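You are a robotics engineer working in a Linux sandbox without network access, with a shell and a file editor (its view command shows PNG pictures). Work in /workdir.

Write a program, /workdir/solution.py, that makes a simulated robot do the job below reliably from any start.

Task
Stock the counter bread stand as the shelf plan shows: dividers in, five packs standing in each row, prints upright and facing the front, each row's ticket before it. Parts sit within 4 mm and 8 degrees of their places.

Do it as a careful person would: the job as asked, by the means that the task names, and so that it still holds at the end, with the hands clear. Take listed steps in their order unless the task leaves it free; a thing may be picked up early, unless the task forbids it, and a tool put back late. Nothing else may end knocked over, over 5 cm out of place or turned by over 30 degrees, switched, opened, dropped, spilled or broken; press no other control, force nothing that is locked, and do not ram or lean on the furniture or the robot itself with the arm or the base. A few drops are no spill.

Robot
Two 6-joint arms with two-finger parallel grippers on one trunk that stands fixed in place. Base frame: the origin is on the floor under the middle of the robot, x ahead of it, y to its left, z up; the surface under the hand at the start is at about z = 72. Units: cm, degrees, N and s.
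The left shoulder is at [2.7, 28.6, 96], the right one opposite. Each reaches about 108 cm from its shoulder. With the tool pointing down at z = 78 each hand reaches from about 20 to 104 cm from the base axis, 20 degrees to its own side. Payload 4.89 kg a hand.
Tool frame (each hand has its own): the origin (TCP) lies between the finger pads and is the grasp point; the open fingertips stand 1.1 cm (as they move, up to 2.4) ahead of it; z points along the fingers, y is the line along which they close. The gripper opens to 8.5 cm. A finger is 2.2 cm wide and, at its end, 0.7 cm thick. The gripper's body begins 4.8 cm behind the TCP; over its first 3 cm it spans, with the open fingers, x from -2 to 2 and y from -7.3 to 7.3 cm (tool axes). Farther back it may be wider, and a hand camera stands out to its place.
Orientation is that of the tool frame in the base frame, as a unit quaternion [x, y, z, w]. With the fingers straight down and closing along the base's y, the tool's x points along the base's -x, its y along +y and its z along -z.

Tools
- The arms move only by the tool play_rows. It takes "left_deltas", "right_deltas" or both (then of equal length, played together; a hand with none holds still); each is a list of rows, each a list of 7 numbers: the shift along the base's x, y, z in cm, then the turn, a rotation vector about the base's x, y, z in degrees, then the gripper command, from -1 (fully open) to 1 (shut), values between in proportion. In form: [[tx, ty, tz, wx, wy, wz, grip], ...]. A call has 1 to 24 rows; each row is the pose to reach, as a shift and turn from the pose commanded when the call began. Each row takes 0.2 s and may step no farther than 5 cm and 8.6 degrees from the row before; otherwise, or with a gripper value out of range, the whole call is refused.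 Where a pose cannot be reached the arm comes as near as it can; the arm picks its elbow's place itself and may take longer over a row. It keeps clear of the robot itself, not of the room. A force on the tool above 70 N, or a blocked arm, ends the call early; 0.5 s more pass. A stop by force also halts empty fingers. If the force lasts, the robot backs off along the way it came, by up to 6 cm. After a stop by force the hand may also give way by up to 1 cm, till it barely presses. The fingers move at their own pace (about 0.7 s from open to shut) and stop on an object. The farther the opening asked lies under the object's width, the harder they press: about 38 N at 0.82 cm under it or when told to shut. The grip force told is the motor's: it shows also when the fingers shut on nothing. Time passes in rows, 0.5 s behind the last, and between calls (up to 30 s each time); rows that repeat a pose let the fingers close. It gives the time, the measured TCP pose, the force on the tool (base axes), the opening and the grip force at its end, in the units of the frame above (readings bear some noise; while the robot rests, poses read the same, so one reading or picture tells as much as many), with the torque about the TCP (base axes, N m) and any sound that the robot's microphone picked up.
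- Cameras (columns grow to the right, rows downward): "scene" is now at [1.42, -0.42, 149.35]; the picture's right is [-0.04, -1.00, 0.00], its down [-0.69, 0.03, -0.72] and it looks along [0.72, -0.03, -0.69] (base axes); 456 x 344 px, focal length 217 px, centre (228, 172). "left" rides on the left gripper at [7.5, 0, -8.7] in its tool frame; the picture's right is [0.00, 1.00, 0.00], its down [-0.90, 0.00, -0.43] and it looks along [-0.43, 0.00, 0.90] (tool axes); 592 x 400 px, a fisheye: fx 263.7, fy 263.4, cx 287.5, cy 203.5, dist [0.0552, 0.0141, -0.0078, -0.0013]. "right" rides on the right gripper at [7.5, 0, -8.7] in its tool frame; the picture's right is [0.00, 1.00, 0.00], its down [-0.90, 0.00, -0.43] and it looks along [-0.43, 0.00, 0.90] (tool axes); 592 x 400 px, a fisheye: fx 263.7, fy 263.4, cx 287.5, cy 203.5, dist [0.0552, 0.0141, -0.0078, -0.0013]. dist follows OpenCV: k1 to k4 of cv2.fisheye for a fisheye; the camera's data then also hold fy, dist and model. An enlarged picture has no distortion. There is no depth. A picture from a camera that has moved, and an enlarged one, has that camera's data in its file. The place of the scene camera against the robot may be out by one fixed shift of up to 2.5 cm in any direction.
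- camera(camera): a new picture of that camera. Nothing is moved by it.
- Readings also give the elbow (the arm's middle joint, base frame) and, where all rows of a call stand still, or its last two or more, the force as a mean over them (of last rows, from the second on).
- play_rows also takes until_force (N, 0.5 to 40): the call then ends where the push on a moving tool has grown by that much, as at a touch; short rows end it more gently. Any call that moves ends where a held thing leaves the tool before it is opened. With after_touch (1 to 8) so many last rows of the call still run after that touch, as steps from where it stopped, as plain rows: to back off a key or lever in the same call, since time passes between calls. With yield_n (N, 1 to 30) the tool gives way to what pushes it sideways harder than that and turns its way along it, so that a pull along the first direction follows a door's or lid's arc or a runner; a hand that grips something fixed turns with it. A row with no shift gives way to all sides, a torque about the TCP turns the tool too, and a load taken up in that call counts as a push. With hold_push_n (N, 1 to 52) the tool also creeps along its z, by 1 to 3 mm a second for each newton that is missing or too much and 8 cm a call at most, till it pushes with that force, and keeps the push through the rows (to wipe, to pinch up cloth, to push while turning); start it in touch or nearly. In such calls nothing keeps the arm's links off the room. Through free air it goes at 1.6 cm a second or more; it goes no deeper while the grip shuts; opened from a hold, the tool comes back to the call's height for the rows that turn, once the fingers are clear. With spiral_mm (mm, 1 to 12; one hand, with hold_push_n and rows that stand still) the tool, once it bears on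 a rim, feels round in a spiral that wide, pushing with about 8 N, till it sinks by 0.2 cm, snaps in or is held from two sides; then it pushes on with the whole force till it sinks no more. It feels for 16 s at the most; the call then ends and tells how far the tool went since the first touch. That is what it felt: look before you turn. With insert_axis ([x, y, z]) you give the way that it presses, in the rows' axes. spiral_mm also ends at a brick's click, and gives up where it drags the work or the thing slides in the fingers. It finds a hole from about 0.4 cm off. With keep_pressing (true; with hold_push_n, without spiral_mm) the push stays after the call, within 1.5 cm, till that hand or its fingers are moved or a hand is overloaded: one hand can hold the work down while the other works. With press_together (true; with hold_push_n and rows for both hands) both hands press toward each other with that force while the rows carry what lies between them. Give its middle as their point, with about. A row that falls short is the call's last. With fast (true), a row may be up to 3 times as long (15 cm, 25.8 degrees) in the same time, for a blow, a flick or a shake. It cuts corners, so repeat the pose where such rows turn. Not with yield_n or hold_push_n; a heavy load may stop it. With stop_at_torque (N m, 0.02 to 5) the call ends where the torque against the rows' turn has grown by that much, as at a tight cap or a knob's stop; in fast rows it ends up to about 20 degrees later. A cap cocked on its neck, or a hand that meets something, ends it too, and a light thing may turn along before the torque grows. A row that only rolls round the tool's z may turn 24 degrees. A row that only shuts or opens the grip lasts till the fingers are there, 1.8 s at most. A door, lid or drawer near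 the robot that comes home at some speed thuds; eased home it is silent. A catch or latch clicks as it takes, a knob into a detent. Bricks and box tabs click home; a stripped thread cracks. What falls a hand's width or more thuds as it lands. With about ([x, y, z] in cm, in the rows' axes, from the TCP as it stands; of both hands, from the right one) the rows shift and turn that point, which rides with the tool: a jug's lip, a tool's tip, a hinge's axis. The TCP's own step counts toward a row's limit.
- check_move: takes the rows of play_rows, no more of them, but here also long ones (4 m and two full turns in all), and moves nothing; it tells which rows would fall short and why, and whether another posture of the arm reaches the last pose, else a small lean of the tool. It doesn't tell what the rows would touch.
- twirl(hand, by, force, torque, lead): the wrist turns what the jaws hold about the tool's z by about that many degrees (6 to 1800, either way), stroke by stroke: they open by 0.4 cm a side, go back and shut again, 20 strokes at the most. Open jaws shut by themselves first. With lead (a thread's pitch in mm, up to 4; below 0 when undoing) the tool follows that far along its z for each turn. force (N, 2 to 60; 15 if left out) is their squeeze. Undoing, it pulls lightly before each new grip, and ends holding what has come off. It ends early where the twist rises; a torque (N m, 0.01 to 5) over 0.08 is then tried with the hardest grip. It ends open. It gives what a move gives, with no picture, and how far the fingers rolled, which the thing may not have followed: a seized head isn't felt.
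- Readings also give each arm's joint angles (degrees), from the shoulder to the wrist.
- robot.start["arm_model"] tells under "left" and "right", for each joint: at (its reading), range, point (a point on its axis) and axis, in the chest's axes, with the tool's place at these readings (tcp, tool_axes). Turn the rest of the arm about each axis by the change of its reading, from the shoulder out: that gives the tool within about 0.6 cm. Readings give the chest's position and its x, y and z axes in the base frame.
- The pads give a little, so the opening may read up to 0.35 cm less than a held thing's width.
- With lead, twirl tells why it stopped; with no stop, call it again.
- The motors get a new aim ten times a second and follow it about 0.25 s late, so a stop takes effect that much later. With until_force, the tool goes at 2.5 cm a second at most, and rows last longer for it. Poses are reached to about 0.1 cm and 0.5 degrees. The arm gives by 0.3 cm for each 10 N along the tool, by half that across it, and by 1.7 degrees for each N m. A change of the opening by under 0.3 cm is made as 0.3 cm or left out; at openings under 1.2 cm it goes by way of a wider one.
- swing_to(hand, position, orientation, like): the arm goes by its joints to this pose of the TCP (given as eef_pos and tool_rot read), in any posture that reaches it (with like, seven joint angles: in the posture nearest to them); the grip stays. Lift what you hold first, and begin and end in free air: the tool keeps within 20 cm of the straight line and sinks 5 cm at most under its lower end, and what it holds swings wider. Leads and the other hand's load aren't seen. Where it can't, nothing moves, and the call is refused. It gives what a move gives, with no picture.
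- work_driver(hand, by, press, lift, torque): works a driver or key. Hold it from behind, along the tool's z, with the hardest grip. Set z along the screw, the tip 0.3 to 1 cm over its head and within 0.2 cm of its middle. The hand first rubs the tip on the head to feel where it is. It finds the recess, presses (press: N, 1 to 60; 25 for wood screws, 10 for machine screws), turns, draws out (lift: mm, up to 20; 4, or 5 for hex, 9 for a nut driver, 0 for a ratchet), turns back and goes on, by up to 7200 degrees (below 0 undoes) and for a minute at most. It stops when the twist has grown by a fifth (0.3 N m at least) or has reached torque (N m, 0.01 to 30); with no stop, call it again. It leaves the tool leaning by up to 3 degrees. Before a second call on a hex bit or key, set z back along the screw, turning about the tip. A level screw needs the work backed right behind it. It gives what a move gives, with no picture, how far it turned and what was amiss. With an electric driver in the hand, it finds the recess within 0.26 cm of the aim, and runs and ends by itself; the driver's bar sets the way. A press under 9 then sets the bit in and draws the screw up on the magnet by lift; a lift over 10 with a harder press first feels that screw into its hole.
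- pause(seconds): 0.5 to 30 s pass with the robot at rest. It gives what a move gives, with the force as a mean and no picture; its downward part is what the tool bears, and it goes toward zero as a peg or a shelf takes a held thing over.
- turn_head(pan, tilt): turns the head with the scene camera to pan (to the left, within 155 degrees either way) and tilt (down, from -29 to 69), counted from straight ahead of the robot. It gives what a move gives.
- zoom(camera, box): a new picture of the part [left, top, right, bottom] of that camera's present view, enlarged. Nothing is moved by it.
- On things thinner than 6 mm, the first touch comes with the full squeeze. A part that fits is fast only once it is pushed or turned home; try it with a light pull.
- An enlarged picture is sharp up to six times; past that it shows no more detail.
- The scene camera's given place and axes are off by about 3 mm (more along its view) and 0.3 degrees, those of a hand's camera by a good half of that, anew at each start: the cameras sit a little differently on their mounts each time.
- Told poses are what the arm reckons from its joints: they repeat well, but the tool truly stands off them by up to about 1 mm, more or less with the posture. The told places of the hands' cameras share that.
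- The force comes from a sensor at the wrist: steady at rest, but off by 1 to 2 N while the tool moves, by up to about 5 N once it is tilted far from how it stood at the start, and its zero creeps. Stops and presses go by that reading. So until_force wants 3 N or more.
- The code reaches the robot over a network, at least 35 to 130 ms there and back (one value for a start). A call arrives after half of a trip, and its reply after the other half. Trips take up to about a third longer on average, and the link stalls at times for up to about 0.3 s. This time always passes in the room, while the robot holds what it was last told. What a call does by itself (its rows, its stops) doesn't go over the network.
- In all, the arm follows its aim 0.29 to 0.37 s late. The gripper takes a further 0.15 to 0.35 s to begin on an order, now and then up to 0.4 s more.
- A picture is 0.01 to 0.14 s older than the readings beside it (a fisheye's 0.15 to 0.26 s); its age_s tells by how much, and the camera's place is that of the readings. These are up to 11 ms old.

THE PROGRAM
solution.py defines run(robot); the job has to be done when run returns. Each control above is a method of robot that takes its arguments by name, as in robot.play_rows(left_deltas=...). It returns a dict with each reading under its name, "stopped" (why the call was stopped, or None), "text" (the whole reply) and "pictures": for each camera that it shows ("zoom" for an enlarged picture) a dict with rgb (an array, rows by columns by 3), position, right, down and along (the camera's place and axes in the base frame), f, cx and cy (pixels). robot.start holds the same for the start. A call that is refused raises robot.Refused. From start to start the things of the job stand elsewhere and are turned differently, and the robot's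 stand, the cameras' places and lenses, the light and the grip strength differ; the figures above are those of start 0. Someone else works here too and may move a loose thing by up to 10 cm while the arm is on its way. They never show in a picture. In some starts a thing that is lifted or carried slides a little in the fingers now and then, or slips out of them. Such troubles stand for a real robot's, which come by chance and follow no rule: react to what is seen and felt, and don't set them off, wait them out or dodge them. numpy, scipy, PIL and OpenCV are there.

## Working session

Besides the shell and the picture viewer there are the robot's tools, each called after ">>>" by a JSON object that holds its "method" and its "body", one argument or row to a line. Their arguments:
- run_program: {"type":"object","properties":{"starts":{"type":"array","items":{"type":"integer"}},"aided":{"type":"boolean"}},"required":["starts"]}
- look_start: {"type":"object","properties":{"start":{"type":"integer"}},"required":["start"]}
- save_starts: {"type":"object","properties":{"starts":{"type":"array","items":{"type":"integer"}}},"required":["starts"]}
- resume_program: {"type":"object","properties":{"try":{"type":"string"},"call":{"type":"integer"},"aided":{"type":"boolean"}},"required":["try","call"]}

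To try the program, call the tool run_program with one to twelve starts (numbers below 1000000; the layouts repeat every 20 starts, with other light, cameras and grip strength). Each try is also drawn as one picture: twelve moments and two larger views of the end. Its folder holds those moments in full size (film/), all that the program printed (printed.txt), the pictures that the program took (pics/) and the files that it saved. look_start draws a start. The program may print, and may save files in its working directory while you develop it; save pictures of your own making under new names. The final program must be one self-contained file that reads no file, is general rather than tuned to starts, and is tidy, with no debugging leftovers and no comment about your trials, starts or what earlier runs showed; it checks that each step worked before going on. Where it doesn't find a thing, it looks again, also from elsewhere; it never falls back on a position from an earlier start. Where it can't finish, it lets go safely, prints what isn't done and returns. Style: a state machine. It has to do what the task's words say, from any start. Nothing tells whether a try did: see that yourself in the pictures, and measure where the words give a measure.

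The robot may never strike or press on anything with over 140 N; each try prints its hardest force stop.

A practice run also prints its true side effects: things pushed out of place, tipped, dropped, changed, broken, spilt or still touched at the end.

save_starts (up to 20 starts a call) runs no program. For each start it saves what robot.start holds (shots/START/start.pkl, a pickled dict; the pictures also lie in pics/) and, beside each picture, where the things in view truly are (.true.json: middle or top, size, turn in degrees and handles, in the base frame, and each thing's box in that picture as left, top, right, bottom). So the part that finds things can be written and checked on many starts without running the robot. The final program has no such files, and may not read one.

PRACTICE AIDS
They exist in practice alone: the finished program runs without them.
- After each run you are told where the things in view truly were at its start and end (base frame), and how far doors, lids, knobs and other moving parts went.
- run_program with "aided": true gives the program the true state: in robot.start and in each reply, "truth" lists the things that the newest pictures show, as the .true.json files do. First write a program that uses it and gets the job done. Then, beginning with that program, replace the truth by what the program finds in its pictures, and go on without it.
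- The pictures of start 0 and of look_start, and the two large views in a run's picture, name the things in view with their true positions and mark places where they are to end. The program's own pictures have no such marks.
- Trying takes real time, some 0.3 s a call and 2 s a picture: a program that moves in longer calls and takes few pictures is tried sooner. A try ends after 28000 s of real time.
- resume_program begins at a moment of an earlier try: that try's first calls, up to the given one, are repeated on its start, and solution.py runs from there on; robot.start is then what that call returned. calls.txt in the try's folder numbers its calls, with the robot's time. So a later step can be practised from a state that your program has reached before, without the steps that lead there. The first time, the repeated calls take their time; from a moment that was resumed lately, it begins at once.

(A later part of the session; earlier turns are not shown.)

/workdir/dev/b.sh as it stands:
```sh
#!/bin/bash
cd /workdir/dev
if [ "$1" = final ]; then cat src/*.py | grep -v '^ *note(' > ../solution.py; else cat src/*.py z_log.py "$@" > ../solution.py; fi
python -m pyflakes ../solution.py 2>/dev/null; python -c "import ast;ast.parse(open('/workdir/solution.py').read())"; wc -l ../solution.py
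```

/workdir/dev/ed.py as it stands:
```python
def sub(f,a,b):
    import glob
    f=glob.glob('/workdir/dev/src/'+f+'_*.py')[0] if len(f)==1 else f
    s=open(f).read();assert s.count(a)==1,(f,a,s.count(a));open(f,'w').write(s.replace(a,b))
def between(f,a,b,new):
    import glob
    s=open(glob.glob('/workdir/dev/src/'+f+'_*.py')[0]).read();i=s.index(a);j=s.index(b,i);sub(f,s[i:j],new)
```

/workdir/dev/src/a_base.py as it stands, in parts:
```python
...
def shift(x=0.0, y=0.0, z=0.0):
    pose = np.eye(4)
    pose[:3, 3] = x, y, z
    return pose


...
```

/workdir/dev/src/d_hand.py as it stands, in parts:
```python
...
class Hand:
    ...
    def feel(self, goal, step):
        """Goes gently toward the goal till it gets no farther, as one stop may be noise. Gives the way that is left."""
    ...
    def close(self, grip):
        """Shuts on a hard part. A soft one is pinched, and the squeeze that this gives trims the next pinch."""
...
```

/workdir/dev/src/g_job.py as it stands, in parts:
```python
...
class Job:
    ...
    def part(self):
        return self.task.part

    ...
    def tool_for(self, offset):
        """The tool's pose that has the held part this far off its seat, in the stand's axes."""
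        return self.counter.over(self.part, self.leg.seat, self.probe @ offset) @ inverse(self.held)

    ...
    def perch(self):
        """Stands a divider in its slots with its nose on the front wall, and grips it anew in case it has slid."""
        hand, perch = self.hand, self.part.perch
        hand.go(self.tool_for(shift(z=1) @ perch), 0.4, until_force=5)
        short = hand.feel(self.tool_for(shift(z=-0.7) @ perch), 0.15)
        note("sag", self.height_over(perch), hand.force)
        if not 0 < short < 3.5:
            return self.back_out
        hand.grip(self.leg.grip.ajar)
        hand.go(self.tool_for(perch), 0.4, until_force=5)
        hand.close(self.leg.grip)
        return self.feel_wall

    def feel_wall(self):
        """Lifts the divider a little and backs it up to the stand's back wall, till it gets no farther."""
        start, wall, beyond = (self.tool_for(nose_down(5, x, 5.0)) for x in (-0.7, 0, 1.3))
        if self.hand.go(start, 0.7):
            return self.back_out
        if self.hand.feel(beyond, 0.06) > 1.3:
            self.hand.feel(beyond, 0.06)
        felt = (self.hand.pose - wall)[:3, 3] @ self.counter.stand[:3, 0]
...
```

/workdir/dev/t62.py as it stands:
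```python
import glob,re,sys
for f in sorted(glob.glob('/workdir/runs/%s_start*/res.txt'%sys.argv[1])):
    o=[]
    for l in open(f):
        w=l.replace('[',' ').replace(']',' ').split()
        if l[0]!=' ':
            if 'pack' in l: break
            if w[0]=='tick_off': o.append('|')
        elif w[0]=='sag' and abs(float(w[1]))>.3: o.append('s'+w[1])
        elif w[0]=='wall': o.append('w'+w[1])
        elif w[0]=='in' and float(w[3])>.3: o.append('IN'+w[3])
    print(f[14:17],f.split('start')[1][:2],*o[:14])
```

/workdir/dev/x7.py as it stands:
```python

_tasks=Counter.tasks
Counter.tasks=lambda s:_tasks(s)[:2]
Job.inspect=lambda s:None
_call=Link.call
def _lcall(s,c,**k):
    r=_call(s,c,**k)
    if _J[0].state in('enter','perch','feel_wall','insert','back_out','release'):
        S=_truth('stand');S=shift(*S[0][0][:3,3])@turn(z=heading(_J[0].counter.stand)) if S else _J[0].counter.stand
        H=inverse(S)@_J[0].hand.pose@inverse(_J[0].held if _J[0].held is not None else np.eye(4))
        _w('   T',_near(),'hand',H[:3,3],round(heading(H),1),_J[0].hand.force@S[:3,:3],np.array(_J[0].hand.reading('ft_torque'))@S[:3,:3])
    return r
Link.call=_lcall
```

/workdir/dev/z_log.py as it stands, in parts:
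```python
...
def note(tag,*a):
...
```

>>> {"method": "run_program", "body": {
  "starts": [63,13,60,57,11,51],
  "aided": true
}}

```text
start 63: the program ran to its end; ended at 294 s after 136 calls; force stops 0; side effects: none; picture: runs/034_start63/film.png
truly, at the start (base frame, cm): counter bread stand middle [82.2, 1.1, 76.0], turned 170.0 degrees; row divider middle [79.6, -39.9, 75.3], turned -81.0 degrees; row divider middle [80.1, -43.4, 75.3], turned -81.0 degrees; fresh soft roll pack middle [67.1, -25.4, 75.7], turned -87.0 degrees; fresh soft roll pack middle [72.3, -25.1, 75.7], turned -87.0 degrees; fresh soft roll pack middle [77.4, -24.8, 75.7], turned -87.0 degrees; fresh soft roll pack middle [82.6, -24.4, 75.7], turned -87.0 degrees; fresh soft roll pack middle [87.7, -24.1, 75.7], turned -87.0 degrees; soft roll ticket middle [98.0, -35.5, 75.0], turned -123.0 degrees; fresh milk roll pack middle [73.0, 43.0, 75.7], turned -91.0 degrees; fresh milk roll pack middle [78.2, 42.9, 75.7], turned -92.0 degrees; fresh milk roll pack middle [83.4, 42.8, 75.7], turned -91.0 degrees; fresh milk roll pack middle [88.6, 42.7, 75.7], turned -91.0 degrees; fresh milk roll pack middle [93.7, 42.6, 75.7], turned -92.0 degrees; milk roll ticket middle [106.3, -22.7, 75.0], turned -123.0 degrees; fresh bean roll pack middle [72.7, 30.5, 75.7], turned -91.0 degrees
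truly, at the end (base frame, cm): counter bread stand middle [82.2, 1.1, 76.0], turned 170.0 degrees; row divider middle [88.1, -1.9, 76.9], turned -10.0 degrees; row divider middle [75.7, 0.3, 76.9], turned 170.0 degrees; fresh soft roll pack middle [67.1, -25.4, 75.7], turned -87.0 degrees; fresh soft roll pack middle [72.3, -25.1, 75.7], turned -87.0 degrees; fresh soft roll pack middle [77.4, -24.8, 75.7], turned -87.0 degrees; fresh soft roll pack middle [82.6, -24.4, 75.7], turned -87.0 degrees; fresh soft roll pack middle [87.7, -24.1, 75.7], turned -87.0 degrees; soft roll ticket middle [98.0, -35.5, 75.0], turned -123.0 degrees; fresh milk roll pack middle [73.0, 43.0, 75.7], turned -91.0 degrees; fresh milk roll pack middle [78.2, 42.9, 75.7], turned -92.0 degrees; fresh milk roll pack middle [83.4, 42.8, 75.7], turned -91.0 degrees; fresh milk roll pack middle [88.6, 42.7, 75.7], turned -91.0 degrees; fresh milk roll pack middle [93.7, 42.6, 75.7], turned -92.0 degrees; milk roll ticket middle [106.3, -22.7, 75.0], turned -123.0 degrees; fresh bean roll pack middle [72.7, 30.5, 75.7], turned -91.0 degrees
The stand is stocked.

start 13: the program ran to its end; ended at 173 s after 84 calls; force stops 0; side effects: none; picture: runs/034_start13/film.png
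truly, at the start (base frame, cm): counter bread stand middle [73.4, 1.8, 76.0], turned -87.0 degrees; row divider middle [64.5, -39.7, 75.3], turned -93.0 degrees; row divider middle [64.3, -43.3, 75.3], turned -93.0 degrees; fresh soft roll pack middle [54.2, -29.6, 75.7], turned -86.0 degrees; fresh soft roll pack middle [59.4, -29.2, 75.7], turned -86.0 degrees; fresh soft roll pack middle [64.6, -28.8, 75.7], turned -86.0 degrees; fresh soft roll pack middle [69.8, -28.4, 75.7], turned -86.0 degrees; fresh soft roll pack middle [74.9, -28.0, 75.7], turned -86.0 degrees; soft roll ticket middle [83.7, -45.2, 75.0], turned -98.0 degrees; fresh milk roll pack middle [61.1, 46.8, 75.7], turned -94.0 degrees; fresh milk roll pack middle [66.3, 46.5, 75.7], turned -94.0 degrees; fresh milk roll pack middle [71.5, 46.1, 75.7], turned -94.0 degrees; fresh milk roll pack middle [76.7, 45.8, 75.7], turned -94.0 degrees; fresh milk roll pack middle [81.8, 45.5, 75.7], turned -94.0 degrees; milk roll ticket middle [85.8, -30.1, 75.0], turned -98.0 degrees; fresh bean roll pack middle [60.4, 34.3, 75.7], turned -94.0 degrees
truly, at the end (base frame, cm): counter bread stand middle [73.4, 1.8, 76.0], turned -87.0 degrees; row divider middle [74.9, 8.3, 76.9], turned -87.0 degrees; row divider middle [75.6, -4.3, 76.9], turned -87.0 degrees; fresh soft roll pack middle [54.2, -29.6, 75.7], turned -86.0 degrees; fresh soft roll pack middle [59.4, -29.2, 75.7], turned -86.0 degrees; fresh soft roll pack middle [64.6, -28.8, 75.7], turned -86.0 degrees; fresh soft roll pack middle [69.8, -28.4, 75.7], turned -86.0 degrees; fresh soft roll pack middle [74.9, -28.0, 75.7], turned -86.0 degrees; soft roll ticket middle [83.7, -45.2, 75.0], turned -98.0 degrees; fresh milk roll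 pack middle [61.1, 46.8, 75.7], turned -94.0 degrees; fresh milk roll pack middle [66.3, 46.5, 75.7], turned -94.0 degrees; fresh milk roll pack middle [71.5, 46.1, 75.7], turned -94.0 degrees; fresh milk roll pack middle [76.7, 45.8, 75.7], turned -94.0 degrees; fresh milk roll pack middle [81.8, 45.5, 75.7], turned -94.0 degrees; milk roll ticket middle [85.8, -30.1, 75.0], turned -98.0 degrees; fresh bean roll pack middle [60.4, 34.3, 75.7], turned -94.0 degrees
The stand is stocked.

start 60: the program ran to its end; ended at 174 s after 84 calls; force stops 0; side effects: none; picture: runs/034_start60/film.png
truly, at the start (base frame, cm): counter bread stand middle [76.9, -5.4, 76.0], turned -95.0 degrees; row divider middle [80.9, -47.7, 75.3], turned -74.0 degrees; row divider middle [81.9, -51.1, 75.3], turned -74.0 degrees; fresh soft roll pack middle [68.1, -35.3, 75.7], turned -86.0 degrees; fresh soft roll pack middle [73.3, -34.9, 75.7], turned -86.0 degrees; fresh soft roll pack middle [78.5, -34.4, 75.7], turned -86.0 degrees; fresh soft roll pack middle [83.7, -34.0, 75.7], turned -86.0 degrees; fresh soft roll pack middle [88.8, -33.6, 75.7], turned -86.0 degrees; soft roll ticket middle [98.6, -41.4, 75.0], turned -122.0 degrees; fresh milk roll pack middle [69.3, 40.8, 75.7], turned -88.0 degrees; fresh milk roll pack middle [74.5, 41.0, 75.7], turned -88.0 degrees; fresh milk roll pack middle [79.6, 41.3, 75.7], turned -88.0 degrees; fresh milk roll pack middle [84.8, 41.5, 75.7], turned -88.0 degrees; fresh milk roll pack middle [89.9, 41.8, 75.7], turned -88.0 degrees; milk roll ticket middle [106.7, -28.5, 75.0], turned -122.0 degrees; fresh bean roll pack middle [69.8, 28.3, 75.7], turned -88.0 degrees
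truly, at the end (base frame, cm): counter bread stand middle [76.9, -5.4, 76.0], turned -95.0 degrees; row divider middle [79.4, 0.6, 76.9], turned -95.0 degrees; row divider middle [78.3, -11.9, 76.9], turned -95.0 degrees; fresh soft roll pack middle [68.1, -35.3, 75.7], turned -86.0 degrees; fresh soft roll pack middle [73.3, -34.9, 75.7], turned -86.0 degrees; fresh soft roll pack middle [78.5, -34.4, 75.7], turned -86.0 degrees; fresh soft roll pack middle [83.7, -34.0, 75.7], turned -86.0 degrees; fresh soft roll pack middle [88.8, -33.6, 75.7], turned -86.0 degrees; soft roll ticket middle [98.6, -41.4, 75.0], turned -122.0 degrees; fresh milk roll pack middle [69.3, 40.8, 75.7], turned -88.0 degrees; fresh milk roll pack middle [74.5, 41.0, 75.7], turned -88.0 degrees; fresh milk roll pack middle [79.6, 41.3, 75.7], turned -88.0 degrees; fresh milk roll pack middle [84.8, 41.5, 75.7], turned -88.0 degrees; fresh milk roll pack middle [89.9, 41.8, 75.7], turned -88.0 degrees; milk roll ticket middle [106.7, -28.5, 75.0], turned -122.0 degrees; fresh bean roll pack middle [69.8, 28.3, 75.7], turned -88.0 degrees
The stand is stocked.

start 57: the program ran to its end; ended at 177 s after 89 calls; force stops 0; side effects: none; picture: runs/034_start57/film.png
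truly, at the start (base frame, cm): counter bread stand middle [81.2, 2.2, 76.0], turned -90.0 degrees; row divider middle [74.1, -42.1, 75.3], turned -102.0 degrees; row divider middle [73.4, -45.6, 75.3], turned -102.0 degrees; fresh soft roll pack middle [65.0, -28.9, 75.7], turned -86.0 degrees; fresh soft roll pack middle [70.2, -28.4, 75.7], turned -86.0 degrees; fresh soft roll pack middle [75.3, -28.0, 75.7], turned -86.0 degrees; fresh soft roll pack middle [80.5, -27.6, 75.7], turned -86.0 degrees; fresh soft roll pack middle [85.6, -27.1, 75.7], turned -86.0 degrees; soft roll ticket middle [102.1, -37.8, 75.0], turned -75.0 degrees; fresh milk roll pack middle [63.9, 42.5, 75.7], turned -90.0 degrees; fresh milk roll pack middle [69.1, 42.5, 75.7], turned -91.0 degrees; fresh milk roll pack middle [74.3, 42.5, 75.7], turned -90.0 degrees; fresh milk roll pack middle [79.5, 42.5, 75.7], turned -90.0 degrees; fresh milk roll pack middle [84.6, 42.5, 75.7], turned -91.0 degrees; milk roll ticket middle [98.0, -23.2, 75.0], turned -75.0 degrees; fresh bean roll pack middle [63.9, 30.0, 75.7], turned -90.0 degrees
truly, at the end (base frame, cm): counter bread stand middle [81.2, 2.2, 76.0], turned -90.0 degrees; row divider middle [83.1, 8.5, 76.9], turned -90.0 degrees; row divider middle [83.0, -4.1, 76.9], turned -90.0 degrees; fresh soft roll pack middle [65.0, -28.9, 75.7], turned -86.0 degrees; fresh soft roll pack middle [70.2, -28.4, 75.7], turned -86.0 degrees; fresh soft roll pack middle [75.3, -28.0, 75.7], turned -86.0 degrees; fresh soft roll pack middle [80.5, -27.6, 75.7], turned -86.0 degrees; fresh soft roll pack middle [85.6, -27.1, 75.7], turned -86.0 degrees; soft roll ticket middle [102.1, -37.8, 75.0], turned -75.0 degrees; fresh milk roll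 pack middle [63.9, 42.5, 75.7], turned -90.0 degrees; fresh milk roll pack middle [69.1, 42.5, 75.7], turned -91.0 degrees; fresh milk roll pack middle [74.3, 42.5, 75.7], turned -90.0 degrees; fresh milk roll pack middle [79.5, 42.5, 75.7], turned -90.0 degrees; fresh milk roll pack middle [84.6, 42.5, 75.7], turned -91.0 degrees; milk roll ticket middle [98.0, -23.2, 75.0], turned -75.0 degrees; fresh bean roll pack middle [63.9, 30.0, 75.7], turned -90.0 degrees
The stand is stocked.

start 11: the program ran to its end; ended at 174 s after 84 calls; force stops 0; side effects: none; picture: runs/034_start11/film.png
truly, at the start (base frame, cm): counter bread stand middle [70.8, -4.8, 76.0], turned -91.0 degrees; row divider middle [63.6, -45.7, 75.3], turned -85.0 degrees; row divider middle [63.9, -49.3, 75.3], turned -85.0 degrees; fresh soft roll pack middle [58.1, -34.0, 75.7], turned -90.0 degrees; fresh soft roll pack middle [63.3, -34.0, 75.7], turned -90.0 degrees; fresh soft roll pack middle [68.5, -34.0, 75.7], turned -90.0 degrees; fresh soft roll pack middle [73.7, -34.0, 75.7], turned -90.0 degrees; fresh soft roll pack middle [78.8, -33.9, 75.7], turned -91.0 degrees; soft roll ticket middle [89.3, -40.8, 75.0], turned -93.0 degrees; fresh milk roll pack middle [59.9, 38.4, 75.7], turned -73.0 degrees; fresh milk roll pack middle [64.9, 39.9, 75.7], turned -74.0 degrees; fresh milk roll pack middle [69.8, 41.4, 75.7], turned -73.0 degrees; fresh milk roll pack middle [74.8, 42.9, 75.7], turned -73.0 degrees; fresh milk roll pack middle [79.7, 44.4, 75.7], turned -74.0 degrees; milk roll ticket middle [90.1, -25.6, 75.0], turned -93.0 degrees; fresh bean roll pack middle [63.5, 26.4, 75.7], turned -73.0 degrees
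truly, at the end (base frame, cm): counter bread stand middle [70.8, -4.8, 76.0], turned -91.0 degrees; row divider middle [72.9, 1.5, 76.9], turned -91.0 degrees; row divider middle [72.6, -11.1, 76.9], turned -92.0 degrees; fresh soft roll pack middle [58.1, -34.0, 75.7], turned -90.0 degrees; fresh soft roll pack middle [63.3, -34.0, 75.7], turned -90.0 degrees; fresh soft roll pack middle [68.5, -34.0, 75.7], turned -90.0 degrees; fresh soft roll pack middle [73.7, -34.0, 75.7], turned -90.0 degrees; fresh soft roll pack middle [78.8, -33.9, 75.7], turned -91.0 degrees; soft roll ticket middle [89.3, -40.8, 75.0], turned -93.0 degrees; fresh milk roll pack middle [59.9, 38.4, 75.7], turned -73.0 degrees; fresh milk roll pack middle [64.9, 39.9, 75.7], turned -74.0 degrees; fresh milk roll pack middle [69.8, 41.4, 75.7], turned -73.0 degrees; fresh milk roll pack middle [74.8, 42.9, 75.7], turned -73.0 degrees; fresh milk roll pack middle [79.7, 44.4, 75.7], turned -74.0 degrees; milk roll ticket middle [90.1, -25.6, 75.0], turned -93.0 degrees; fresh bean roll pack middle [63.5, 26.4, 75.7], turned -73.0 degrees
The stand is stocked.

start 51: the program ran to its end; ended at 175 s after 86 calls; force stops 0; side effects: none; picture: runs/034_start51/film.png
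truly, at the start (base frame, cm): counter bread stand middle [70.8, -4.8, 76.0], turned -91.0 degrees; row divider middle [63.6, -45.7, 75.3], turned -85.0 degrees; row divider middle [63.9, -49.3, 75.3], turned -85.0 degrees; fresh soft roll pack middle [58.1, -34.1, 75.7], turned -90.0 degrees; fresh soft roll pack middle [63.3, -34.0, 75.7], turned -90.0 degrees; fresh soft roll pack middle [68.5, -34.0, 75.7], turned -90.0 degrees; fresh soft roll pack middle [73.7, -34.0, 75.7], turned -90.0 degrees; fresh soft roll pack middle [78.8, -34.0, 75.7], turned -91.0 degrees; soft roll ticket middle [89.3, -40.8, 75.0], turned -93.0 degrees; fresh milk roll pack middle [59.9, 38.4, 75.7], turned -73.0 degrees; fresh milk roll pack middle [64.9, 39.9, 75.7], turned -74.0 degrees; fresh milk roll pack middle [69.8, 41.4, 75.7], turned -73.0 degrees; fresh milk roll pack middle [74.8, 42.9, 75.7], turned -73.0 degrees; fresh milk roll pack middle [79.7, 44.4, 75.7], turned -74.0 degrees; milk roll ticket middle [90.1, -25.6, 75.0], turned -93.0 degrees; fresh bean roll pack middle [63.5, 26.4, 75.7], turned -73.0 degrees
truly, at the end (base frame, cm): counter bread stand middle [70.8, -4.8, 76.0], turned -91.0 degrees; row divider middle [72.9, 1.5, 76.9], turned -91.0 degrees; row divider middle [72.6, -11.2, 76.9], turned -91.0 degrees; fresh soft roll pack middle [58.1, -34.1, 75.7], turned -90.0 degrees; fresh soft roll pack middle [63.3, -34.0, 75.7], turned -90.0 degrees; fresh soft roll pack middle [68.5, -34.0, 75.7], turned -90.0 degrees; fresh soft roll pack middle [73.7, -34.0, 75.7], turned -90.0 degrees; fresh soft roll pack middle [78.8, -34.0, 75.7], turned -91.0 degrees; soft roll ticket middle [89.3, -40.8, 75.0], turned -93.0 degrees; fresh milk roll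 pack middle [59.9, 38.4, 75.7], turned -73.0 degrees; fresh milk roll pack middle [64.9, 39.9, 75.7], turned -74.0 degrees; fresh milk roll pack middle [69.8, 41.4, 75.7], turned -73.0 degrees; fresh milk roll pack middle [74.8, 42.9, 75.7], turned -73.0 degrees; fresh milk roll pack middle [79.7, 44.4, 75.7], turned -74.0 degrees; milk roll ticket middle [90.1, -25.6, 75.0], turned -93.0 degrees; fresh bean roll pack middle [63.5, 26.4, 75.7], turned -73.0 degrees
The stand is stocked.
```

```bash
cd /workdir/dev && python t62.py 034; grep -v "view" ../runs/034_start63/res.txt | sed -n 8,110p | cut -c1-170
```

```text
034 11 w0.2 | w0.13 |
034 13 w0.07 | w0.08 |
034 51 s0.56 w0.2 | w0.14 |
034 57 w-0.16 | w0.06 |
034 60 w0.11 | w0.11 |
034 63 w0.34 IN2.79 w0.0 IN2.92 w0.3 IN2.81 w0.22 | w0.24 |
choose divider 0 call 32 t 55.8
find divider 0 call 32 t 55.8
approach divider 0 call 34 t 60.8
   leg right 1 1.41 0.0 0 2
aim divider 0 call 35 t 64.5
   part divider 1.0 at [40.9   3.79  3.3 ] roll,lean [ 0. -0.] yaw 109.1 err [-0.32  0.   -0.  ] dyaw 0.2 truetilt 0
grasp divider 0 call 36 t 64.5
   seize 0.0 0.29 26.6 [0.1 0.  0.8]
carry divider 0 call 40 t 76.3
align divider 0 call 42 t 82.2
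   stand 0.87 [ 0.05  0.18 -0.05 -0.29]
   part divider 0.87 at [ 1.87  0.21 14.44] roll,lean [0.3 0.3] yaw -179.5 err [-0.37 -0.01  0.04] dyaw 0.2 truetilt 1
enter divider 0 call 43 t 82.2
   T TRUE [ 1.06  6.49 15.  ] y-179 t6 h[83.4, 90.5] hand [ 0.89  6.53 15.21] -180.0 [ 0.43 -1.24  0.1 ] [ 0.15  0.03 -0.06]
perch divider 0 call 44 t 84.7
   T TRUE [0.98 6.38 7.  ] y-179 t6 h[75.5, 82.5] hand [0.86 6.47 7.25] -180.0 [ 0.41 -1.15 -0.1 ] [ 0.08  0.06 -0.04]
   STOP call 46 stopped in row 9 (right hand): the force on the tool changed ([88.24, -2.07, 79.85], [-1.5, -0.1, 1.4]) 
   T TRUE [0.96 6.48 6.1 ] y179 t6 h[74.6, 81.7] hand [0.82 6.52 6.4 ] 179.7 [ 0.37 -1.46  1.4 ] [ 0.1   0.2  -0.07]
   STOP call 47 stopped in row 3 (right hand): the force on the tool changed ([88.23, -2.06, 79.89], [-1.1, -0.2, 1.4]) 
   T TRUE [0.96 6.48 6.2 ] y179 t6 h[74.6, 81.7] hand [0.82 6.52 6.43] 179.7 [ 0.39 -1.05  1.4 ] [ 0.08  0.25 -0.06]
   sag 0.18 [-1.1 -0.2  1.4] TRUE [0.96 6.48 6.2 ] y179 t6 h[74.6, 81.7]
   T TRUE [0.96 6.48 6.  ] y179 t6 h[74.4, 81.7] hand [0.81 6.52 6.43] 179.6 [ 0.46 -0.83 -0.4 ] [ 0.07  0.09 -0.03]
   T TRUE [0.96 6.48 6.  ] y179 t6 h[74.4, 81.7] hand [0.83 6.51 6.22] -179.8 [ 0.32 -0.65  0.1 ] [ 0.08  0.05 -0.03]
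   T TRUE [0.96 6.48 6.  ] y-179 t6 h[74.4, 81.7] hand [0.83 6.48 6.22] 179.9 [ 0.41 -2.26  0.4 ] [ 0.06  0.06 -0.14]
feel_wall divider 0 call 50 t 97.8
   T TRUE [0.76 6.44 8.9 ] y-179 t4 h[77.7, 84.2] hand [0.67 6.48 9.06] -180.0 [-0.13 -2.06 -0.1 ] [-0.   -0.05 -0.18]
   STOP call 52 stopped in row 21 (right hand): the force on the tool change ([88.09, -2.57, 82.77], [-1.3, 1.1, -0.3]) 
   T TRUE [1.78 6.42 9.  ] y-179 t4 h[77.8, 84.2] hand [1.63 6.45 9.11] -179.8 [-0.85 -1.48 -0.3 ] [ 0.06 -0.03 -0.09]
   STOP call 53 stopped in row 4 (right hand): the force on the tool changed ([88.11, -2.58, 82.78], [-1.1, 1.0, -0.1]) 
   T TRUE [1.78 6.42 9.  ] y-179 t4 h[77.8, 84.2] hand [1.64 6.48 9.12] -180.0 [-0.79 -1.26 -0.1 ] [ 0.06 -0.05 -0.06]
   wall 0.34 [-1.1  1.  -0.1]
insert divider 0 call 53 t 106.5
   STOP call 54 stopped in row 14 (right hand): the force on the tool change ([88.17, -2.55, 81.49], [-1.3, 0.4, 0.3]) 
   T TRUE [1.76 6.52 7.7 ] y179 t4 h[76.4, 82.9] hand [1.61 6.54 7.83] 179.7 [-0.16 -1.35  0.3 ] [ 0.11  0.01 -0.08]
   in [0.09 0.32 2.79] [-1.3  0.4  0.3] TRUE [1.76 6.52 7.7 ] y179 t4 h[76.4, 82.9]
back_out divider 0 call 54 t 110.0
   T TRUE [ 1.76  6.52 15.8 ] y-179 t5 h[84.5, 91.2] hand [ 1.61  6.56 15.96] -179.8 [ 0.01 -0.61 -0.6 ] [ 0.09  0.02 -0.02]
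carry divider 0 call 55 t 113.0
align divider 0 call 57 t 116.7
   stand 0.87 [ 0.01  0.16 -0.03 -0.24]
   part divider 0.88 at [ 2.23 -0.06 14.38] roll,lean [-0.1  0.2] yaw -179.8 err [-0.33  0.04 -0.12] dyaw -0.1 truetilt 1
enter divider 0 call 58 t 116.7
   T TRUE [ 1.26  6.53 15.1 ] y-179 t7 h[83.3, 91.0] hand [ 1.11  6.56 15.28] -180.0 [ 0.75 -0.78 -0.1 ] [ 0.07  0.11 -0.04]
perch divider 0 call 59 t 119.1
   T TRUE [1.28 6.43 7.1 ] y-179 t7 h[75.3, 82.8] hand [1.11 6.47 7.25] 179.9 [ 0.51 -1.13  0.2 ] [ 0.09  0.06 -0.06]
   STOP call 61 stopped in row 11 (right hand): the force on the tool change ([88.14, -2.3, 79.66], [-1.1, -0.2, 0.2]) 
   T TRUE [1.28 6.43 6.  ] y-179 t6 h[74.4, 81.7] hand [1.09 6.47 6.19] 180.0 [ 0.39 -1.05  0.2 ] [ 0.1   0.03 -0.01]
   STOP call 62 stopped in row 3 (right hand): the force on the tool changed ([88.13, -2.3, 79.64], [-1.3, -0.7, 0.3]) 
   T TRUE [1.28 6.43 6.  ] y-179 t6 h[74.4, 81.6] hand [1.09 6.46 6.17] -180.0 [ 0.92 -1.15  0.3 ] [ 0.13  0.09 -0.02]
   sag -0.07 [-1.3 -0.7  0.3] TRUE [1.28 6.43 6.  ] y-179 t6 h[74.4, 81.6]
   T TRUE [1.18 6.41 6.  ] y-179 t6 h[74.4, 81.6] hand [1.09 6.46 6.18] 180.0 [ 0.36 -0.85  0.5 ] [ 0.1   0.03 -0.04]
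   T TRUE [1.18 6.41 6.  ] y-179 t6 h[74.4, 81.6] hand [1.09 6.54 6.3 ] 180.0 [ 0.75 -0.78  0.2 ] [ 0.06  0.1  -0.03]
   T TRUE [1.28 6.43 6.  ] y-179 t6 h[74.4, 81.7] hand [1.07 6.49 6.26] -179.9 [-0.31 -3.92  0.6 ] [ 0.    0.1  -0.04]
feel_wall divider 0 call 65 t 133.1
   T TRUE [1.16 6.51 8.9 ] y179 t5 h[77.5, 84.3] hand [0.94 6.54 9.1 ] 179.7 [ 0.35 -1.36 -0.9 ] [ 0.06  0.06 -0.08]
   STOP call 67 stopped in row 16 (right hand): the force on the tool change ([88.14, -2.49, 82.81], [-0.8, 1.2, -0.1]) 
   T TRUE [1.79 6.42 8.9 ] y-179 t5 h[77.5, 84.3] hand [1.56 6.52 9.15] 179.9 [-1.04 -1.   -0.1 ] [ 0.03 -0.01 -0.05]
   STOP call 68 stopped in row 5 (right hand): the force on the tool changed ([88.16, -2.5, 82.82], [-0.9, 0.9, 0.0]) 
   T TRUE [1.77 6.52 9.  ] y179 t5 h[77.6, 84.3] hand [1.56 6.53 9.16] 179.7 [-0.73 -1.05  0.  ] [ 0.05  0.01 -0.05]
   STOP call 69 stopped in row 5 (right hand): the force on the tool changed ([88.1, -2.5, 82.81], [-1.0, 0.8, -0.5]) 
   T TRUE [1.79 6.42 8.9 ] y-179 t5 h[77.6, 84.3] hand [1.58 6.47 9.15] -179.8 [-0.61 -1.13 -0.5 ] [ 0.02  0.02 -0.07]
   STOP call 70 stopped in row 5 (right hand): the force on the tool changed ([88.12, -2.5, 82.82], [-1.0, 1.2, -0.4]) 
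   T TRUE [1.79 6.42 9.  ] y-179 t5 h[77.6, 84.3] hand [1.57 6.49 9.16] -179.8 [-1.  -1.2 -0.4] [-0.01  0.03 -0.08]
   wall 0.0 [-1.   1.2 -0.4]
insert divider 0 call 70 t 143.6
   STOP call 71 stopped in row 14 (right hand): the force on the tool change ([88.16, -2.52, 81.62], [-1.2, 0.0, 1.1]) 
   T TRUE [1.77 6.52 7.7 ] y179 t5 h[76.4, 83.1] hand [1.58 6.53 7.96] 179.8 [ 0.21 -1.18  1.1 ] [ 0.06  0.01 -0.04]
   in [0.07 0.27 2.92] [-1.2  0.   1.1] TRUE [1.77 6.52 7.7 ] y179 t5 h[76.4, 83.1]
back_out divider 0 call 71 t 147.0
   T TRUE [ 1.77  6.52 15.8 ] y-179 t5 h[84.3, 91.2] hand [ 1.56  6.59 15.97] -180.0 [-0.13 -0.43 -0.4 ] [ 0.03 -0.02 -0.01]
carry divider 0 call 72 t 149.9
align divider 0 call 74 t 153.9
   stand 0.86 [ 0.03  0.17 -0.05 -0.25]
   part divider 0.86 at [ 2.13 -0.04 14.48] roll,lean [-0.2  0.1] yaw 180.0 err [-0.25  0.01 -0.02] dyaw -0.3 truetilt 0
enter divider 0 call 75 t 153.9
   T TRUE [ 1.04  6.59 15.  ] y-179 t6 h[83.3, 90.6] hand [ 0.83  6.67 15.19] -180.0 [ 0.18 -0.98 -0.3 ] [ 0.12  0.03 -0.04]
perch divider 0 call 76 t 156.3
   T TRUE [0.95 6.57 7.1 ] y179 t6 h[75.5, 82.6] hand [0.82 6.7  7.3 ] 179.6 [ 1.12 -3.96  0.8 ] [-0.01 -0.02 -0.31]
   STOP call 78 stopped in row 9 (right hand): the force on the tool changed ([88.33, -2.01, 79.79], [-3.5, -0.5, 0.4]) 
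   T TRUE [0.95 6.57 6.1 ] y179 t6 h[74.5, 81.7] hand [0.76 6.62 6.33] 179.8 [ 1.11 -3.36  0.4 ] [ 0.07  0.14 -0.27]
   STOP call 79 stopped in row 3 (right hand): the force on the tool changed ([88.31, -2.04, 79.76], [-3.3, 0.1, 0.3]) 
   T TRUE [0.96 6.47 6.1 ] y179 t6 h[74.4, 81.7] hand [0.78 6.6  6.3 ] 179.8 [ 0.49 -3.27  0.3 ] [ 0.03  0.06 -0.25]
   sag 0.05 [-3.3  0.1  0.3] TRUE [0.96 6.47 6.1 ] y179 t6 h[74.4, 81.7]
   T TRUE [0.95 6.57 6.  ] y179 t6 h[74.4, 81.7] hand [0.77 6.72 6.37] -179.7 [ 0.63 -0.7   0.3 ] [ 0.1   0.09 -0.03]
   T TRUE [0.95 6.57 6.  ] y179 t6 h[74.4, 81.7] hand [0.8  6.64 6.27] 179.9 [ 0.46 -0.83  0.  ] [ 0.11  0.07 -0.02]
   T TRUE [0.96 6.47 6.  ] y179 t6 h[74.4, 81.7] hand [0.79 6.6  6.27] 179.7 [ 0.52 -2.85  0.2 ] [ 0.04  0.05 -0.18]
feel_wall divider 0 call 82 t 169.4
   T TRUE [0.85 6.56 8.8 ] y179 t4 h[77.5, 84.1] hand [0.63 6.67 8.97] 179.7 [-0.19 -4.   -1.5 ] [-0.05  0.18 -0.33]
   STOP call 84 stopped in row 15 (right hand): the force on the tool change ([88.28, -2.27, 82.72], [-3.8, -0.3, 0.4]) 
   T TRUE [1.45 6.56 8.9 ] y179 t4 h[77.5, 84.2] hand [1.32 6.61 9.06] 179.7 [ 0.97 -3.69  0.4 ] [-0.05 -0.06 -0.29]
   STOP call 85 stopped in row 8 (right hand): the force on the tool changed ([88.27, -2.45, 82.81], [-3.5, 0.1, -0.2]) 
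   T TRUE [1.65 6.6  9.  ] y179 t4 h[77.7, 84.2] hand [1.49 6.64 9.15] 179.6 [ 0.52 -3.46 -0.2 ] [-0.   -0.09 -0.27]
   STOP call 86 stopped in row 7 (right hand): the force on the tool changed ([88.24, -2.53, 82.77], [-4.0, -0.4, 0.9]) 
   T TRUE [1.77 6.52 8.9 ] y179 t4 h[77.6, 84.2] hand [1.59 6.62 9.1 ] 179.9 [ 1.11 -3.86  0.9 ] [-0.12 -0.06 -0.32]
   STOP call 87 stopped in row 4 (right hand): the force on the tool changed ([88.24, -2.54, 82.78], [-4.3, -0.1, 0.5]) 
   T TRUE [1.77 6.52 8.9 ] y179 t4 h[77.6, 84.2] hand [1.59 6.62 9.12] -180.0 [ 0.86 -4.21  0.5 ] [-0.09 -0.07 -0.32]
   wall 0.3 [-4.3 -0.1  0.5]
insert divider 0 call 87 t 181.0
   STOP call 88 stopped in row 13 (right hand): the force on the tool change ([88.27, -2.56, 81.51], [-6.2, -1.4, 1.3]) 
   T TRUE [1.75 6.62 7.7 ] y179 t4 h[76.4, 82.9] hand [1.6  6.66 7.85] 179.7 [ 2.48 -5.85  1.3 ] [-0.07  0.29 -0.35]
   in [0.02 0.28 2.81] [-6.2 -1.4  1.3] TRUE [1.75 6.62 7.7 ] y179 t4 h[76.4, 82.9]
back_out divider 0 call 88 t 184.3
   T TRUE [ 1.73  6.72 15.8 ] y-178 t4 h[84.5, 91.2] hand [ 1.59  6.81 16.03] -179.3 [ 0.04 -0.2  -0.3 ] [0.02 0.01 0.01]
```

```bash
cd /workdir/dev && PYTHONPATH=. python - <<'EOF'
from ed import sub, between
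sub('g','''        hand.close(self.leg.grip)
        return self.feel_wall
''','''        hand.close(self.leg.grip)
        return self.feel_sides

    def feel_sides(self):
        """Finds the middle of the divider's play in its slots."""
        left, right = (self.hand.feel(self.tool_for(shift(y=y) @ self.part.perch), 0.06) for y in (0.7, -0.7))
        note("sides", left, right, self.hand.force)
        self.probe = shift(y=(right - left) / 2) @ self.probe
        return self.feel_wall
''')
sub('/workdir/dev/x7.py',"'feel_wall',","'feel_wall','feel_sides',")
sub('/workdir/dev/t62.py',"        elif w[0]=='wall'","        elif w[0]=='sides': o.append('(%s %s)'%(w[1],w[2]))\n        elif w[0]=='wall'")
EOF
./b.sh x7.py
```

```text
1889 ../solution.py
```

>>> {"method": "run_program", "body": {
  "starts": [63,44,57],
  "aided": true
}}

```text
start 63: the program ran to its end; ended at 200 s after 96 calls; force stops 0; side effects: none; picture: runs/035_start63/film.png
truly, at the start (base frame, cm): counter bread stand middle [82.2, 1.1, 76.0], turned 170.0 degrees; row divider middle [79.6, -39.9, 75.3], turned -81.0 degrees; row divider middle [80.1, -43.4, 75.3], turned -81.0 degrees; fresh soft roll pack middle [67.1, -25.4, 75.7], turned -87.0 degrees; fresh soft roll pack middle [72.3, -25.1, 75.7], turned -87.0 degrees; fresh soft roll pack middle [77.4, -24.8, 75.7], turned -87.0 degrees; fresh soft roll pack middle [82.6, -24.4, 75.7], turned -87.0 degrees; fresh soft roll pack middle [87.7, -24.1, 75.7], turned -87.0 degrees; soft roll ticket middle [98.0, -35.5, 75.0], turned -123.0 degrees; fresh milk roll pack middle [73.0, 43.0, 75.7], turned -91.0 degrees; fresh milk roll pack middle [78.2, 42.9, 75.7], turned -92.0 degrees; fresh milk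 roll pack middle [83.4, 42.8, 75.7], turned -91.0 degrees; fresh milk roll pack middle [88.6, 42.7, 75.7], turned -91.0 degrees; fresh milk roll pack middle [93.7, 42.6, 75.7], turned -92.0 degrees; milk roll ticket middle [106.3, -22.7, 75.0], turned -123.0 degrees; fresh bean roll pack middle [72.7, 30.5, 75.7], turned -91.0 degrees
truly, at the end (base frame, cm): counter bread stand middle [82.2, 1.1, 76.0], turned 170.0 degrees; row divider middle [88.1, -1.9, 76.9], turned -10.0 degrees; row divider middle [75.6, 0.3, 76.9], turned 170.0 degrees; fresh soft roll pack middle [67.1, -25.4, 75.7], turned -87.0 degrees; fresh soft roll pack middle [72.3, -25.1, 75.7], turned -87.0 degrees; fresh soft roll pack middle [77.4, -24.8, 75.7], turned -87.0 degrees; fresh soft roll pack middle [82.6, -24.4, 75.7], turned -87.0 degrees; fresh soft roll pack middle [87.7, -24.1, 75.7], turned -87.0 degrees; soft roll ticket middle [98.0, -35.5, 75.0], turned -123.0 degrees; fresh milk roll pack middle [73.0, 43.0, 75.7], turned -91.0 degrees; fresh milk roll pack middle [78.2, 42.9, 75.7], turned -92.0 degrees; fresh milk roll pack middle [83.4, 42.8, 75.7], turned -91.0 degrees; fresh milk roll pack middle [88.6, 42.7, 75.7], turned -91.0 degrees; fresh milk roll pack middle [93.7, 42.6, 75.7], turned -92.0 degrees; milk roll ticket middle [106.3, -22.7, 75.0], turned -123.0 degrees; fresh bean roll pack middle [72.7, 30.5, 75.7], turned -91.0 degrees
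The stand is stocked.

start 44: the program ran to its end; ended at 198 s after 97 calls; force stops 0; side effects: none; picture: runs/035_start44/film.png
truly, at the start (base frame, cm): counter bread stand middle [78.3, -0.5, 76.0], turned -171.0 degrees; row divider middle [71.1, -39.1, 75.3], turned -118.0 degrees; row divider middle [69.4, -42.3, 75.3], turned -118.0 degrees; fresh soft roll pack middle [60.6, -24.9, 75.7], turned -90.0 degrees; fresh soft roll pack middle [65.8, -24.8, 75.7], turned -90.0 degrees; fresh soft roll pack middle [71.0, -24.7, 75.7], turned -90.0 degrees; fresh soft roll pack middle [76.2, -24.7, 75.7], turned -90.0 degrees; fresh soft roll pack middle [81.3, -24.6, 75.7], turned -90.0 degrees; soft roll ticket middle [95.4, -38.7, 75.0], turned -86.0 degrees; fresh milk roll pack middle [71.6, 41.9, 75.7], turned -82.0 degrees; fresh milk roll pack middle [76.8, 42.7, 75.7], turned -82.0 degrees; fresh milk roll pack middle [81.9, 43.4, 75.7], turned -82.0 degrees; fresh milk roll pack middle [87.0, 44.2, 75.7], turned -82.0 degrees; fresh milk roll pack middle [92.1, 44.9, 75.7], turned -83.0 degrees; milk roll ticket middle [94.3, -23.6, 75.0], turned -86.0 degrees; fresh bean roll pack middle [73.4, 29.5, 75.7], turned -82.0 degrees
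truly, at the end (base frame, cm): counter bread stand middle [78.3, -0.5, 76.0], turned -171.0 degrees; row divider middle [72.3, -3.4, 76.9], turned -171.0 degrees; row divider middle [84.8, -1.3, 76.9], turned -171.0 degrees; fresh soft roll pack middle [60.6, -24.9, 75.7], turned -90.0 degrees; fresh soft roll pack middle [65.8, -24.8, 75.7], turned -90.0 degrees; fresh soft roll pack middle [71.0, -24.7, 75.7], turned -90.0 degrees; fresh soft roll pack middle [76.2, -24.7, 75.7], turned -90.0 degrees; fresh soft roll pack middle [81.3, -24.6, 75.7], turned -90.0 degrees; soft roll ticket middle [95.4, -38.7, 75.0], turned -86.0 degrees; fresh milk roll pack middle [71.6, 41.9, 75.7], turned -82.0 degrees; fresh milk roll pack middle [76.8, 42.7, 75.7], turned -82.0 degrees; fresh milk roll pack middle [81.9, 43.4, 75.7], turned -82.0 degrees; fresh milk roll pack middle [87.0, 44.2, 75.7], turned -82.0 degrees; fresh milk roll pack middle [92.1, 44.9, 75.7], turned -83.0 degrees; milk roll ticket middle [94.3, -23.6, 75.0], turned -86.0 degrees; fresh bean roll pack middle [73.4, 29.5, 75.7], turned -82.0 degrees
The stand is stocked.

start 57: the program ran to its end; ended at 185 s after 96 calls; force stops 0; side effects: none; picture: runs/035_start57/film.png
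truly, at the start (base frame, cm): counter bread stand middle [81.2, 2.2, 76.0], turned -90.0 degrees; row divider middle [74.1, -42.1, 75.3], turned -102.0 degrees; row divider middle [73.4, -45.6, 75.3], turned -102.0 degrees; fresh soft roll pack middle [65.0, -28.9, 75.7], turned -86.0 degrees; fresh soft roll pack middle [70.2, -28.4, 75.7], turned -86.0 degrees; fresh soft roll pack middle [75.3, -28.0, 75.7], turned -86.0 degrees; fresh soft roll pack middle [80.5, -27.6, 75.7], turned -86.0 degrees; fresh soft roll pack middle [85.6, -27.1, 75.7], turned -86.0 degrees; soft roll ticket middle [102.1, -37.8, 75.0], turned -75.0 degrees; fresh milk roll pack middle [63.9, 42.5, 75.7], turned -90.0 degrees; fresh milk roll pack middle [69.1, 42.5, 75.7], turned -91.0 degrees; fresh milk roll pack middle [74.3, 42.5, 75.7], turned -90.0 degrees; fresh milk roll pack middle [79.5, 42.5, 75.7], turned -90.0 degrees; fresh milk roll pack middle [84.6, 42.5, 75.7], turned -91.0 degrees; milk roll ticket middle [98.0, -23.2, 75.0], turned -75.0 degrees; fresh bean roll pack middle [63.9, 30.0, 75.7], turned -90.0 degrees
truly, at the end (base frame, cm): counter bread stand middle [81.2, 2.2, 76.0], turned -90.0 degrees; row divider middle [83.1, 8.5, 76.9], turned -90.0 degrees; row divider middle [83.0, -4.1, 76.9], turned -91.0 degrees; fresh soft roll pack middle [65.0, -28.9, 75.7], turned -86.0 degrees; fresh soft roll pack middle [70.2, -28.4, 75.7], turned -86.0 degrees; fresh soft roll pack middle [75.3, -28.0, 75.7], turned -86.0 degrees; fresh soft roll pack middle [80.5, -27.6, 75.7], turned -86.0 degrees; fresh soft roll pack middle [85.6, -27.1, 75.7], turned -86.0 degrees; soft roll ticket middle [102.1, -37.8, 75.0], turned -75.0 degrees; fresh milk roll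 pack middle [63.9, 42.5, 75.7], turned -90.0 degrees; fresh milk roll pack middle [69.1, 42.5, 75.7], turned -91.0 degrees; fresh milk roll pack middle [74.3, 42.5, 75.7], turned -90.0 degrees; fresh milk roll pack middle [79.5, 42.5, 75.7], turned -90.0 degrees; fresh milk roll pack middle [84.6, 42.5, 75.7], turned -91.0 degrees; milk roll ticket middle [98.0, -23.2, 75.0], turned -75.0 degrees; fresh bean roll pack middle [63.9, 30.0, 75.7], turned -90.0 degrees
The stand is stocked.
```

```bash
cd /workdir/dev && python t62.py 035; for s in 63 44 57; do grep -v "view\|STOP" ../runs/035_start$s/res.txt | grep -A12 "^feel_sides" | grep -v "^ *$" | awk '/^feel_wall/{f=1} /^feel_sides/{f=0} f==0' | cut -c1-130; grep "   in \|   stand" ../runs/035_start$s/res.txt; done
```

```text
035 44 (0.63 0.57) w0.08 | (0.64 0.42) w0.11 |
035 57 (0.63 0.74) w-0.64 | s0.59 (0.48 0.69) w0.13 |
035 63 (0.62 0.43) w0.36 | (0.73 0.3) w0.01 |
feel_sides divider 0 call 50 t 97.9
   T TRUE [0.94 6.57 6.1 ] y179 t6 h[74.4, 81.7] hand [0.81 6.6  6.2 ] 179.4 [ 0.22 -2.91  0.5 ] [ 0.11 -0.   -0.21]
   T TRUE [0.84 6.56 6.1 ] y179 t6 h[74.4, 81.7] hand [0.8  6.58 6.2 ] 179.7 [ 0.46 -3.68 -0.2 ] [-0.05  0.03 -0.24]
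   T TRUE [0.92 6.16 6.  ] y-178 t6 h[74.4, 81.7] hand [0.81 6.17 6.2 ] -179.1 [ 0.7  -0.48  1.  ] [0.09 0.16 0.06]
   T TRUE [0.92 6.16 6.1 ] y-178 t6 h[74.4, 81.8] hand [0.8  6.23 6.27] -179.3 [-0.13  1.3   0.4 ] [ 0.09 -0.01  0.18]
   sides 0.62 0.43 [ 1.3 -0.1  0.4]
feel_sides divider 1 call 80 t 168.2
   T TRUE [ 1.27 -6.17  6.  ] y0 t6 h[74.4, 81.6] hand [ 1.32 -6.24  5.99] -0.5 [-0.04 -0.92  0.4 ] [ 0.02 -0.04 -0.05]
   T TRUE [ 1.27 -6.17  6.  ] y0 t6 h[74.4, 81.6] hand [ 1.31 -6.23  5.99] -0.5 [-0.04 -0.92  0.  ] [ 0.02  0.04 -0.08]
   T TRUE [ 1.33 -6.57  6.  ] y0 t6 h[74.4, 81.7] hand [ 1.37 -6.56  6.01] 0.7 [-0.2   1.18  0.4 ] [ 0.03 -0.    0.13]
   T TRUE [ 1.33 -6.57  6.  ] y1 t6 h[74.4, 81.7] hand [ 1.33 -6.59  6.  ] 0.7 [0.04 2.14 0.2 ] [0.08 0.02 0.23]
   sides 0.73 0.3 [ 2.1 -0.4  0.2]
   stand 0.85 [0.02 0.43 0.17 0.06]
   stand 0.87 [ 0.03  0.17 -0.06 -0.27]
   in [-0.05  0.05 -0.04] [-0.6  1.1  3.7] TRUE [1.9  6.34 4.9 ] y-179 t0 h[74.4, 79.4]
   stand 0.73 [ 0.03  0.11 -0.04 -0.1 ]
   stand 0.78 [ 0.15  0.2  -0.06  0.23]
   in [ 0.07  0.03 -0.02] [ 2.4 -0.7  6. ] TRUE [ 1.91 -6.37  4.9 ] y0 t0 h[74.4, 79.4]
   stand 0.69 [-0.01  0.08  0.02  0.19]
feel_sides divider 0 call 50 t 97.7
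   T TRUE [1.13 6.4  6.  ] y0 t6 h[74.4, 81.6] hand [1.3  6.43 5.96] -0.3 [ 0.12 -1.13  0.4 ] [ 0.07 -0.03 -0.04]
   T TRUE [1.13 6.4  6.  ] y0 t6 h[74.4, 81.6] hand [1.28 6.43 5.96] -0.3 [ 0.15 -0.33  0.4 ] [0.   0.   0.02]
   T TRUE [1.1 6.2 6.1] y0 t6 h[74.5, 81.6] hand [1.23 6.23 6.02] 0.3 [0.05 0.3  0.  ] [0.07 0.02 0.  ]
   T TRUE [1.1 6.2 6.1] y0 t6 h[74.5, 81.7] hand [1.23 6.23 6.03] 0.3 [0.16 0.38 0.2 ] [0.11 0.02 0.  ]
   sides 0.63 0.57 [ 0.4 -0.1  0.2]
feel_sides divider 1 call 81 t 166.8
   T TRUE [ 1.12 -6.26  6.  ] y0 t6 h[74.4, 81.7] hand [ 1.23 -6.17  5.98] -0.3 [ 0.05 -0.92 -0.1 ] [ 0.08 -0.01 -0.04]
   T TRUE [ 1.12 -6.26  6.  ] y0 t6 h[74.4, 81.6] hand [ 1.23 -6.17  5.97] -0.3 [ 0.1  -0.62 -0.1 ] [ 0.02  0.01 -0.04]
   T TRUE [ 0.99 -6.44  6.  ] y0 t6 h[74.4, 81.7] hand [ 1.15 -6.36  6.01] 0.3 [ 0.46 -0.28  0.6 ] [0.05 0.1  0.07]
   T TRUE [ 1.07 -6.55  6.  ] y0 t6 h[74.4, 81.7] hand [ 1.22 -6.45  6.01] 0.7 [0.08 0.49 0.4 ] [0.04 0.01 0.11]
   T TRUE [ 1.07 -6.55  6.  ] y0 t6 h[74.4, 81.7] hand [ 1.22 -6.5   6.03] 0.7 [-0.57  2.73 -0.1 ] [ 0.04 -0.02  0.29]
   sides 0.64 0.42 [ 2.6  1.  -0.1]
   stand 0.97 [-0.03 -0.11  0.11 -0.08]
   stand 0.88 [0.06 0.02 0.02 0.16]
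   in [ 0.02  0.02 -0.03] [-0.1  0.2  3.1] TRUE [1.83 6.29 4.9 ] y0 t0 h[74.4, 79.4]
   stand 0.81 [0.06 0.04 0.03 0.22]
   stand 0.75 [0.03 0.02 0.03 0.14]
   in [ 0.02  0.02 -0.01] [1.5 2.  5.8] TRUE [ 1.91 -6.38  4.9 ] y0 t0 h[74.4, 79.4]
   stand 0.68 [ 0.03 -0.    0.06  0.24]
feel_sides divider 0 call 52 t 95.6
   T TRUE [1.73 6.32 5.7 ] y0 t5 h[74.4, 81.1] hand [1.62 6.32 6.14] -0.0 [-0.99 -0.51 -0.3 ] [ 0.14 -0.05  0.02]
   T TRUE [1.73 6.32 5.7 ] y0 t5 h[74.4, 81.1] hand [1.62 6.36 6.13] -0.0 [-0.69 -1.01 -0.2 ] [ 0.14 -0.06  0.01]
   T TRUE [1.73 6.32 5.7 ] y0 t5 h[74.4, 81.1] hand [1.62 6.33 6.14] -0.0 [-0.99 -0.61 -0.1 ] [ 0.12 -0.06  0.03]
   T TRUE [1.73 6.32 5.7 ] y0 t5 h[74.4, 81.1] hand [1.62 6.32 6.13] -0.0 [-1.09 -1.11 -0.5 ] [ 0.19 -0.08  0.04]
   sides 0.63 0.74 [-1.1 -1.1 -0.5]
feel_sides divider 1 call 82 t 157.6
   T TRUE [ 1.17 -6.19  6.  ] y0 t6 h[74.4, 81.7] hand [ 1.3  -6.17  5.96] -0.1 [-0.18 -1.9   0.8 ] [ 0.12 -0.02 -0.04]
   T TRUE [ 1.17 -6.19  6.  ] y0 t6 h[74.4, 81.7] hand [ 1.3  -6.18  5.96] -0.1 [-0.18 -2.    0.9 ] [ 0.11 -0.03 -0.03]
   T TRUE [ 1.07 -6.39  6.  ] y0 t6 h[74.4, 81.7] hand [ 1.25 -6.37  5.98] 0.3 [ 0.4 -0.3  1.5] [0.17 0.02 0.08]
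   T TRUE [ 1.17 -6.39  6.  ] y0 t6 h[74.4, 81.7] hand [ 1.35 -6.4   5.99] 0.4 [ 1.   -0.39  1.2 ] [0.17 0.12 0.07]
   sides 0.48 0.69 [ 1.  -0.4  1.2]
   stand 0.92 [ 0.12  0.01  0.11 -0.53]
   stand 0.82 [ 0.04 -0.    0.07 -0.6 ]
   in [ 0.03 -0.03  0.17] [-1.9 -0.8  7. ] TRUE [1.83 6.32 4.9 ] y0 t0 h[74.4, 79.4]
   stand 0.71 [ 0.11 -0.    0.11 -0.35]
   stand 0.91 [ 0.08 -0.06  0.1  -0.63]
   in [-0.01 -0.01 -0.03] [-1.2 -1.1  3.8] TRUE [ 1.87 -6.28  4.9 ] y0 t0 h[74.4, 79.4]
   stand 0.79 [ 0.13 -0.09  0.07 -0.73]
```

```bash
cd /workdir/dev && cp -r src bak/src036 && ./b.sh
```

```text
1876 ../solution.py
```

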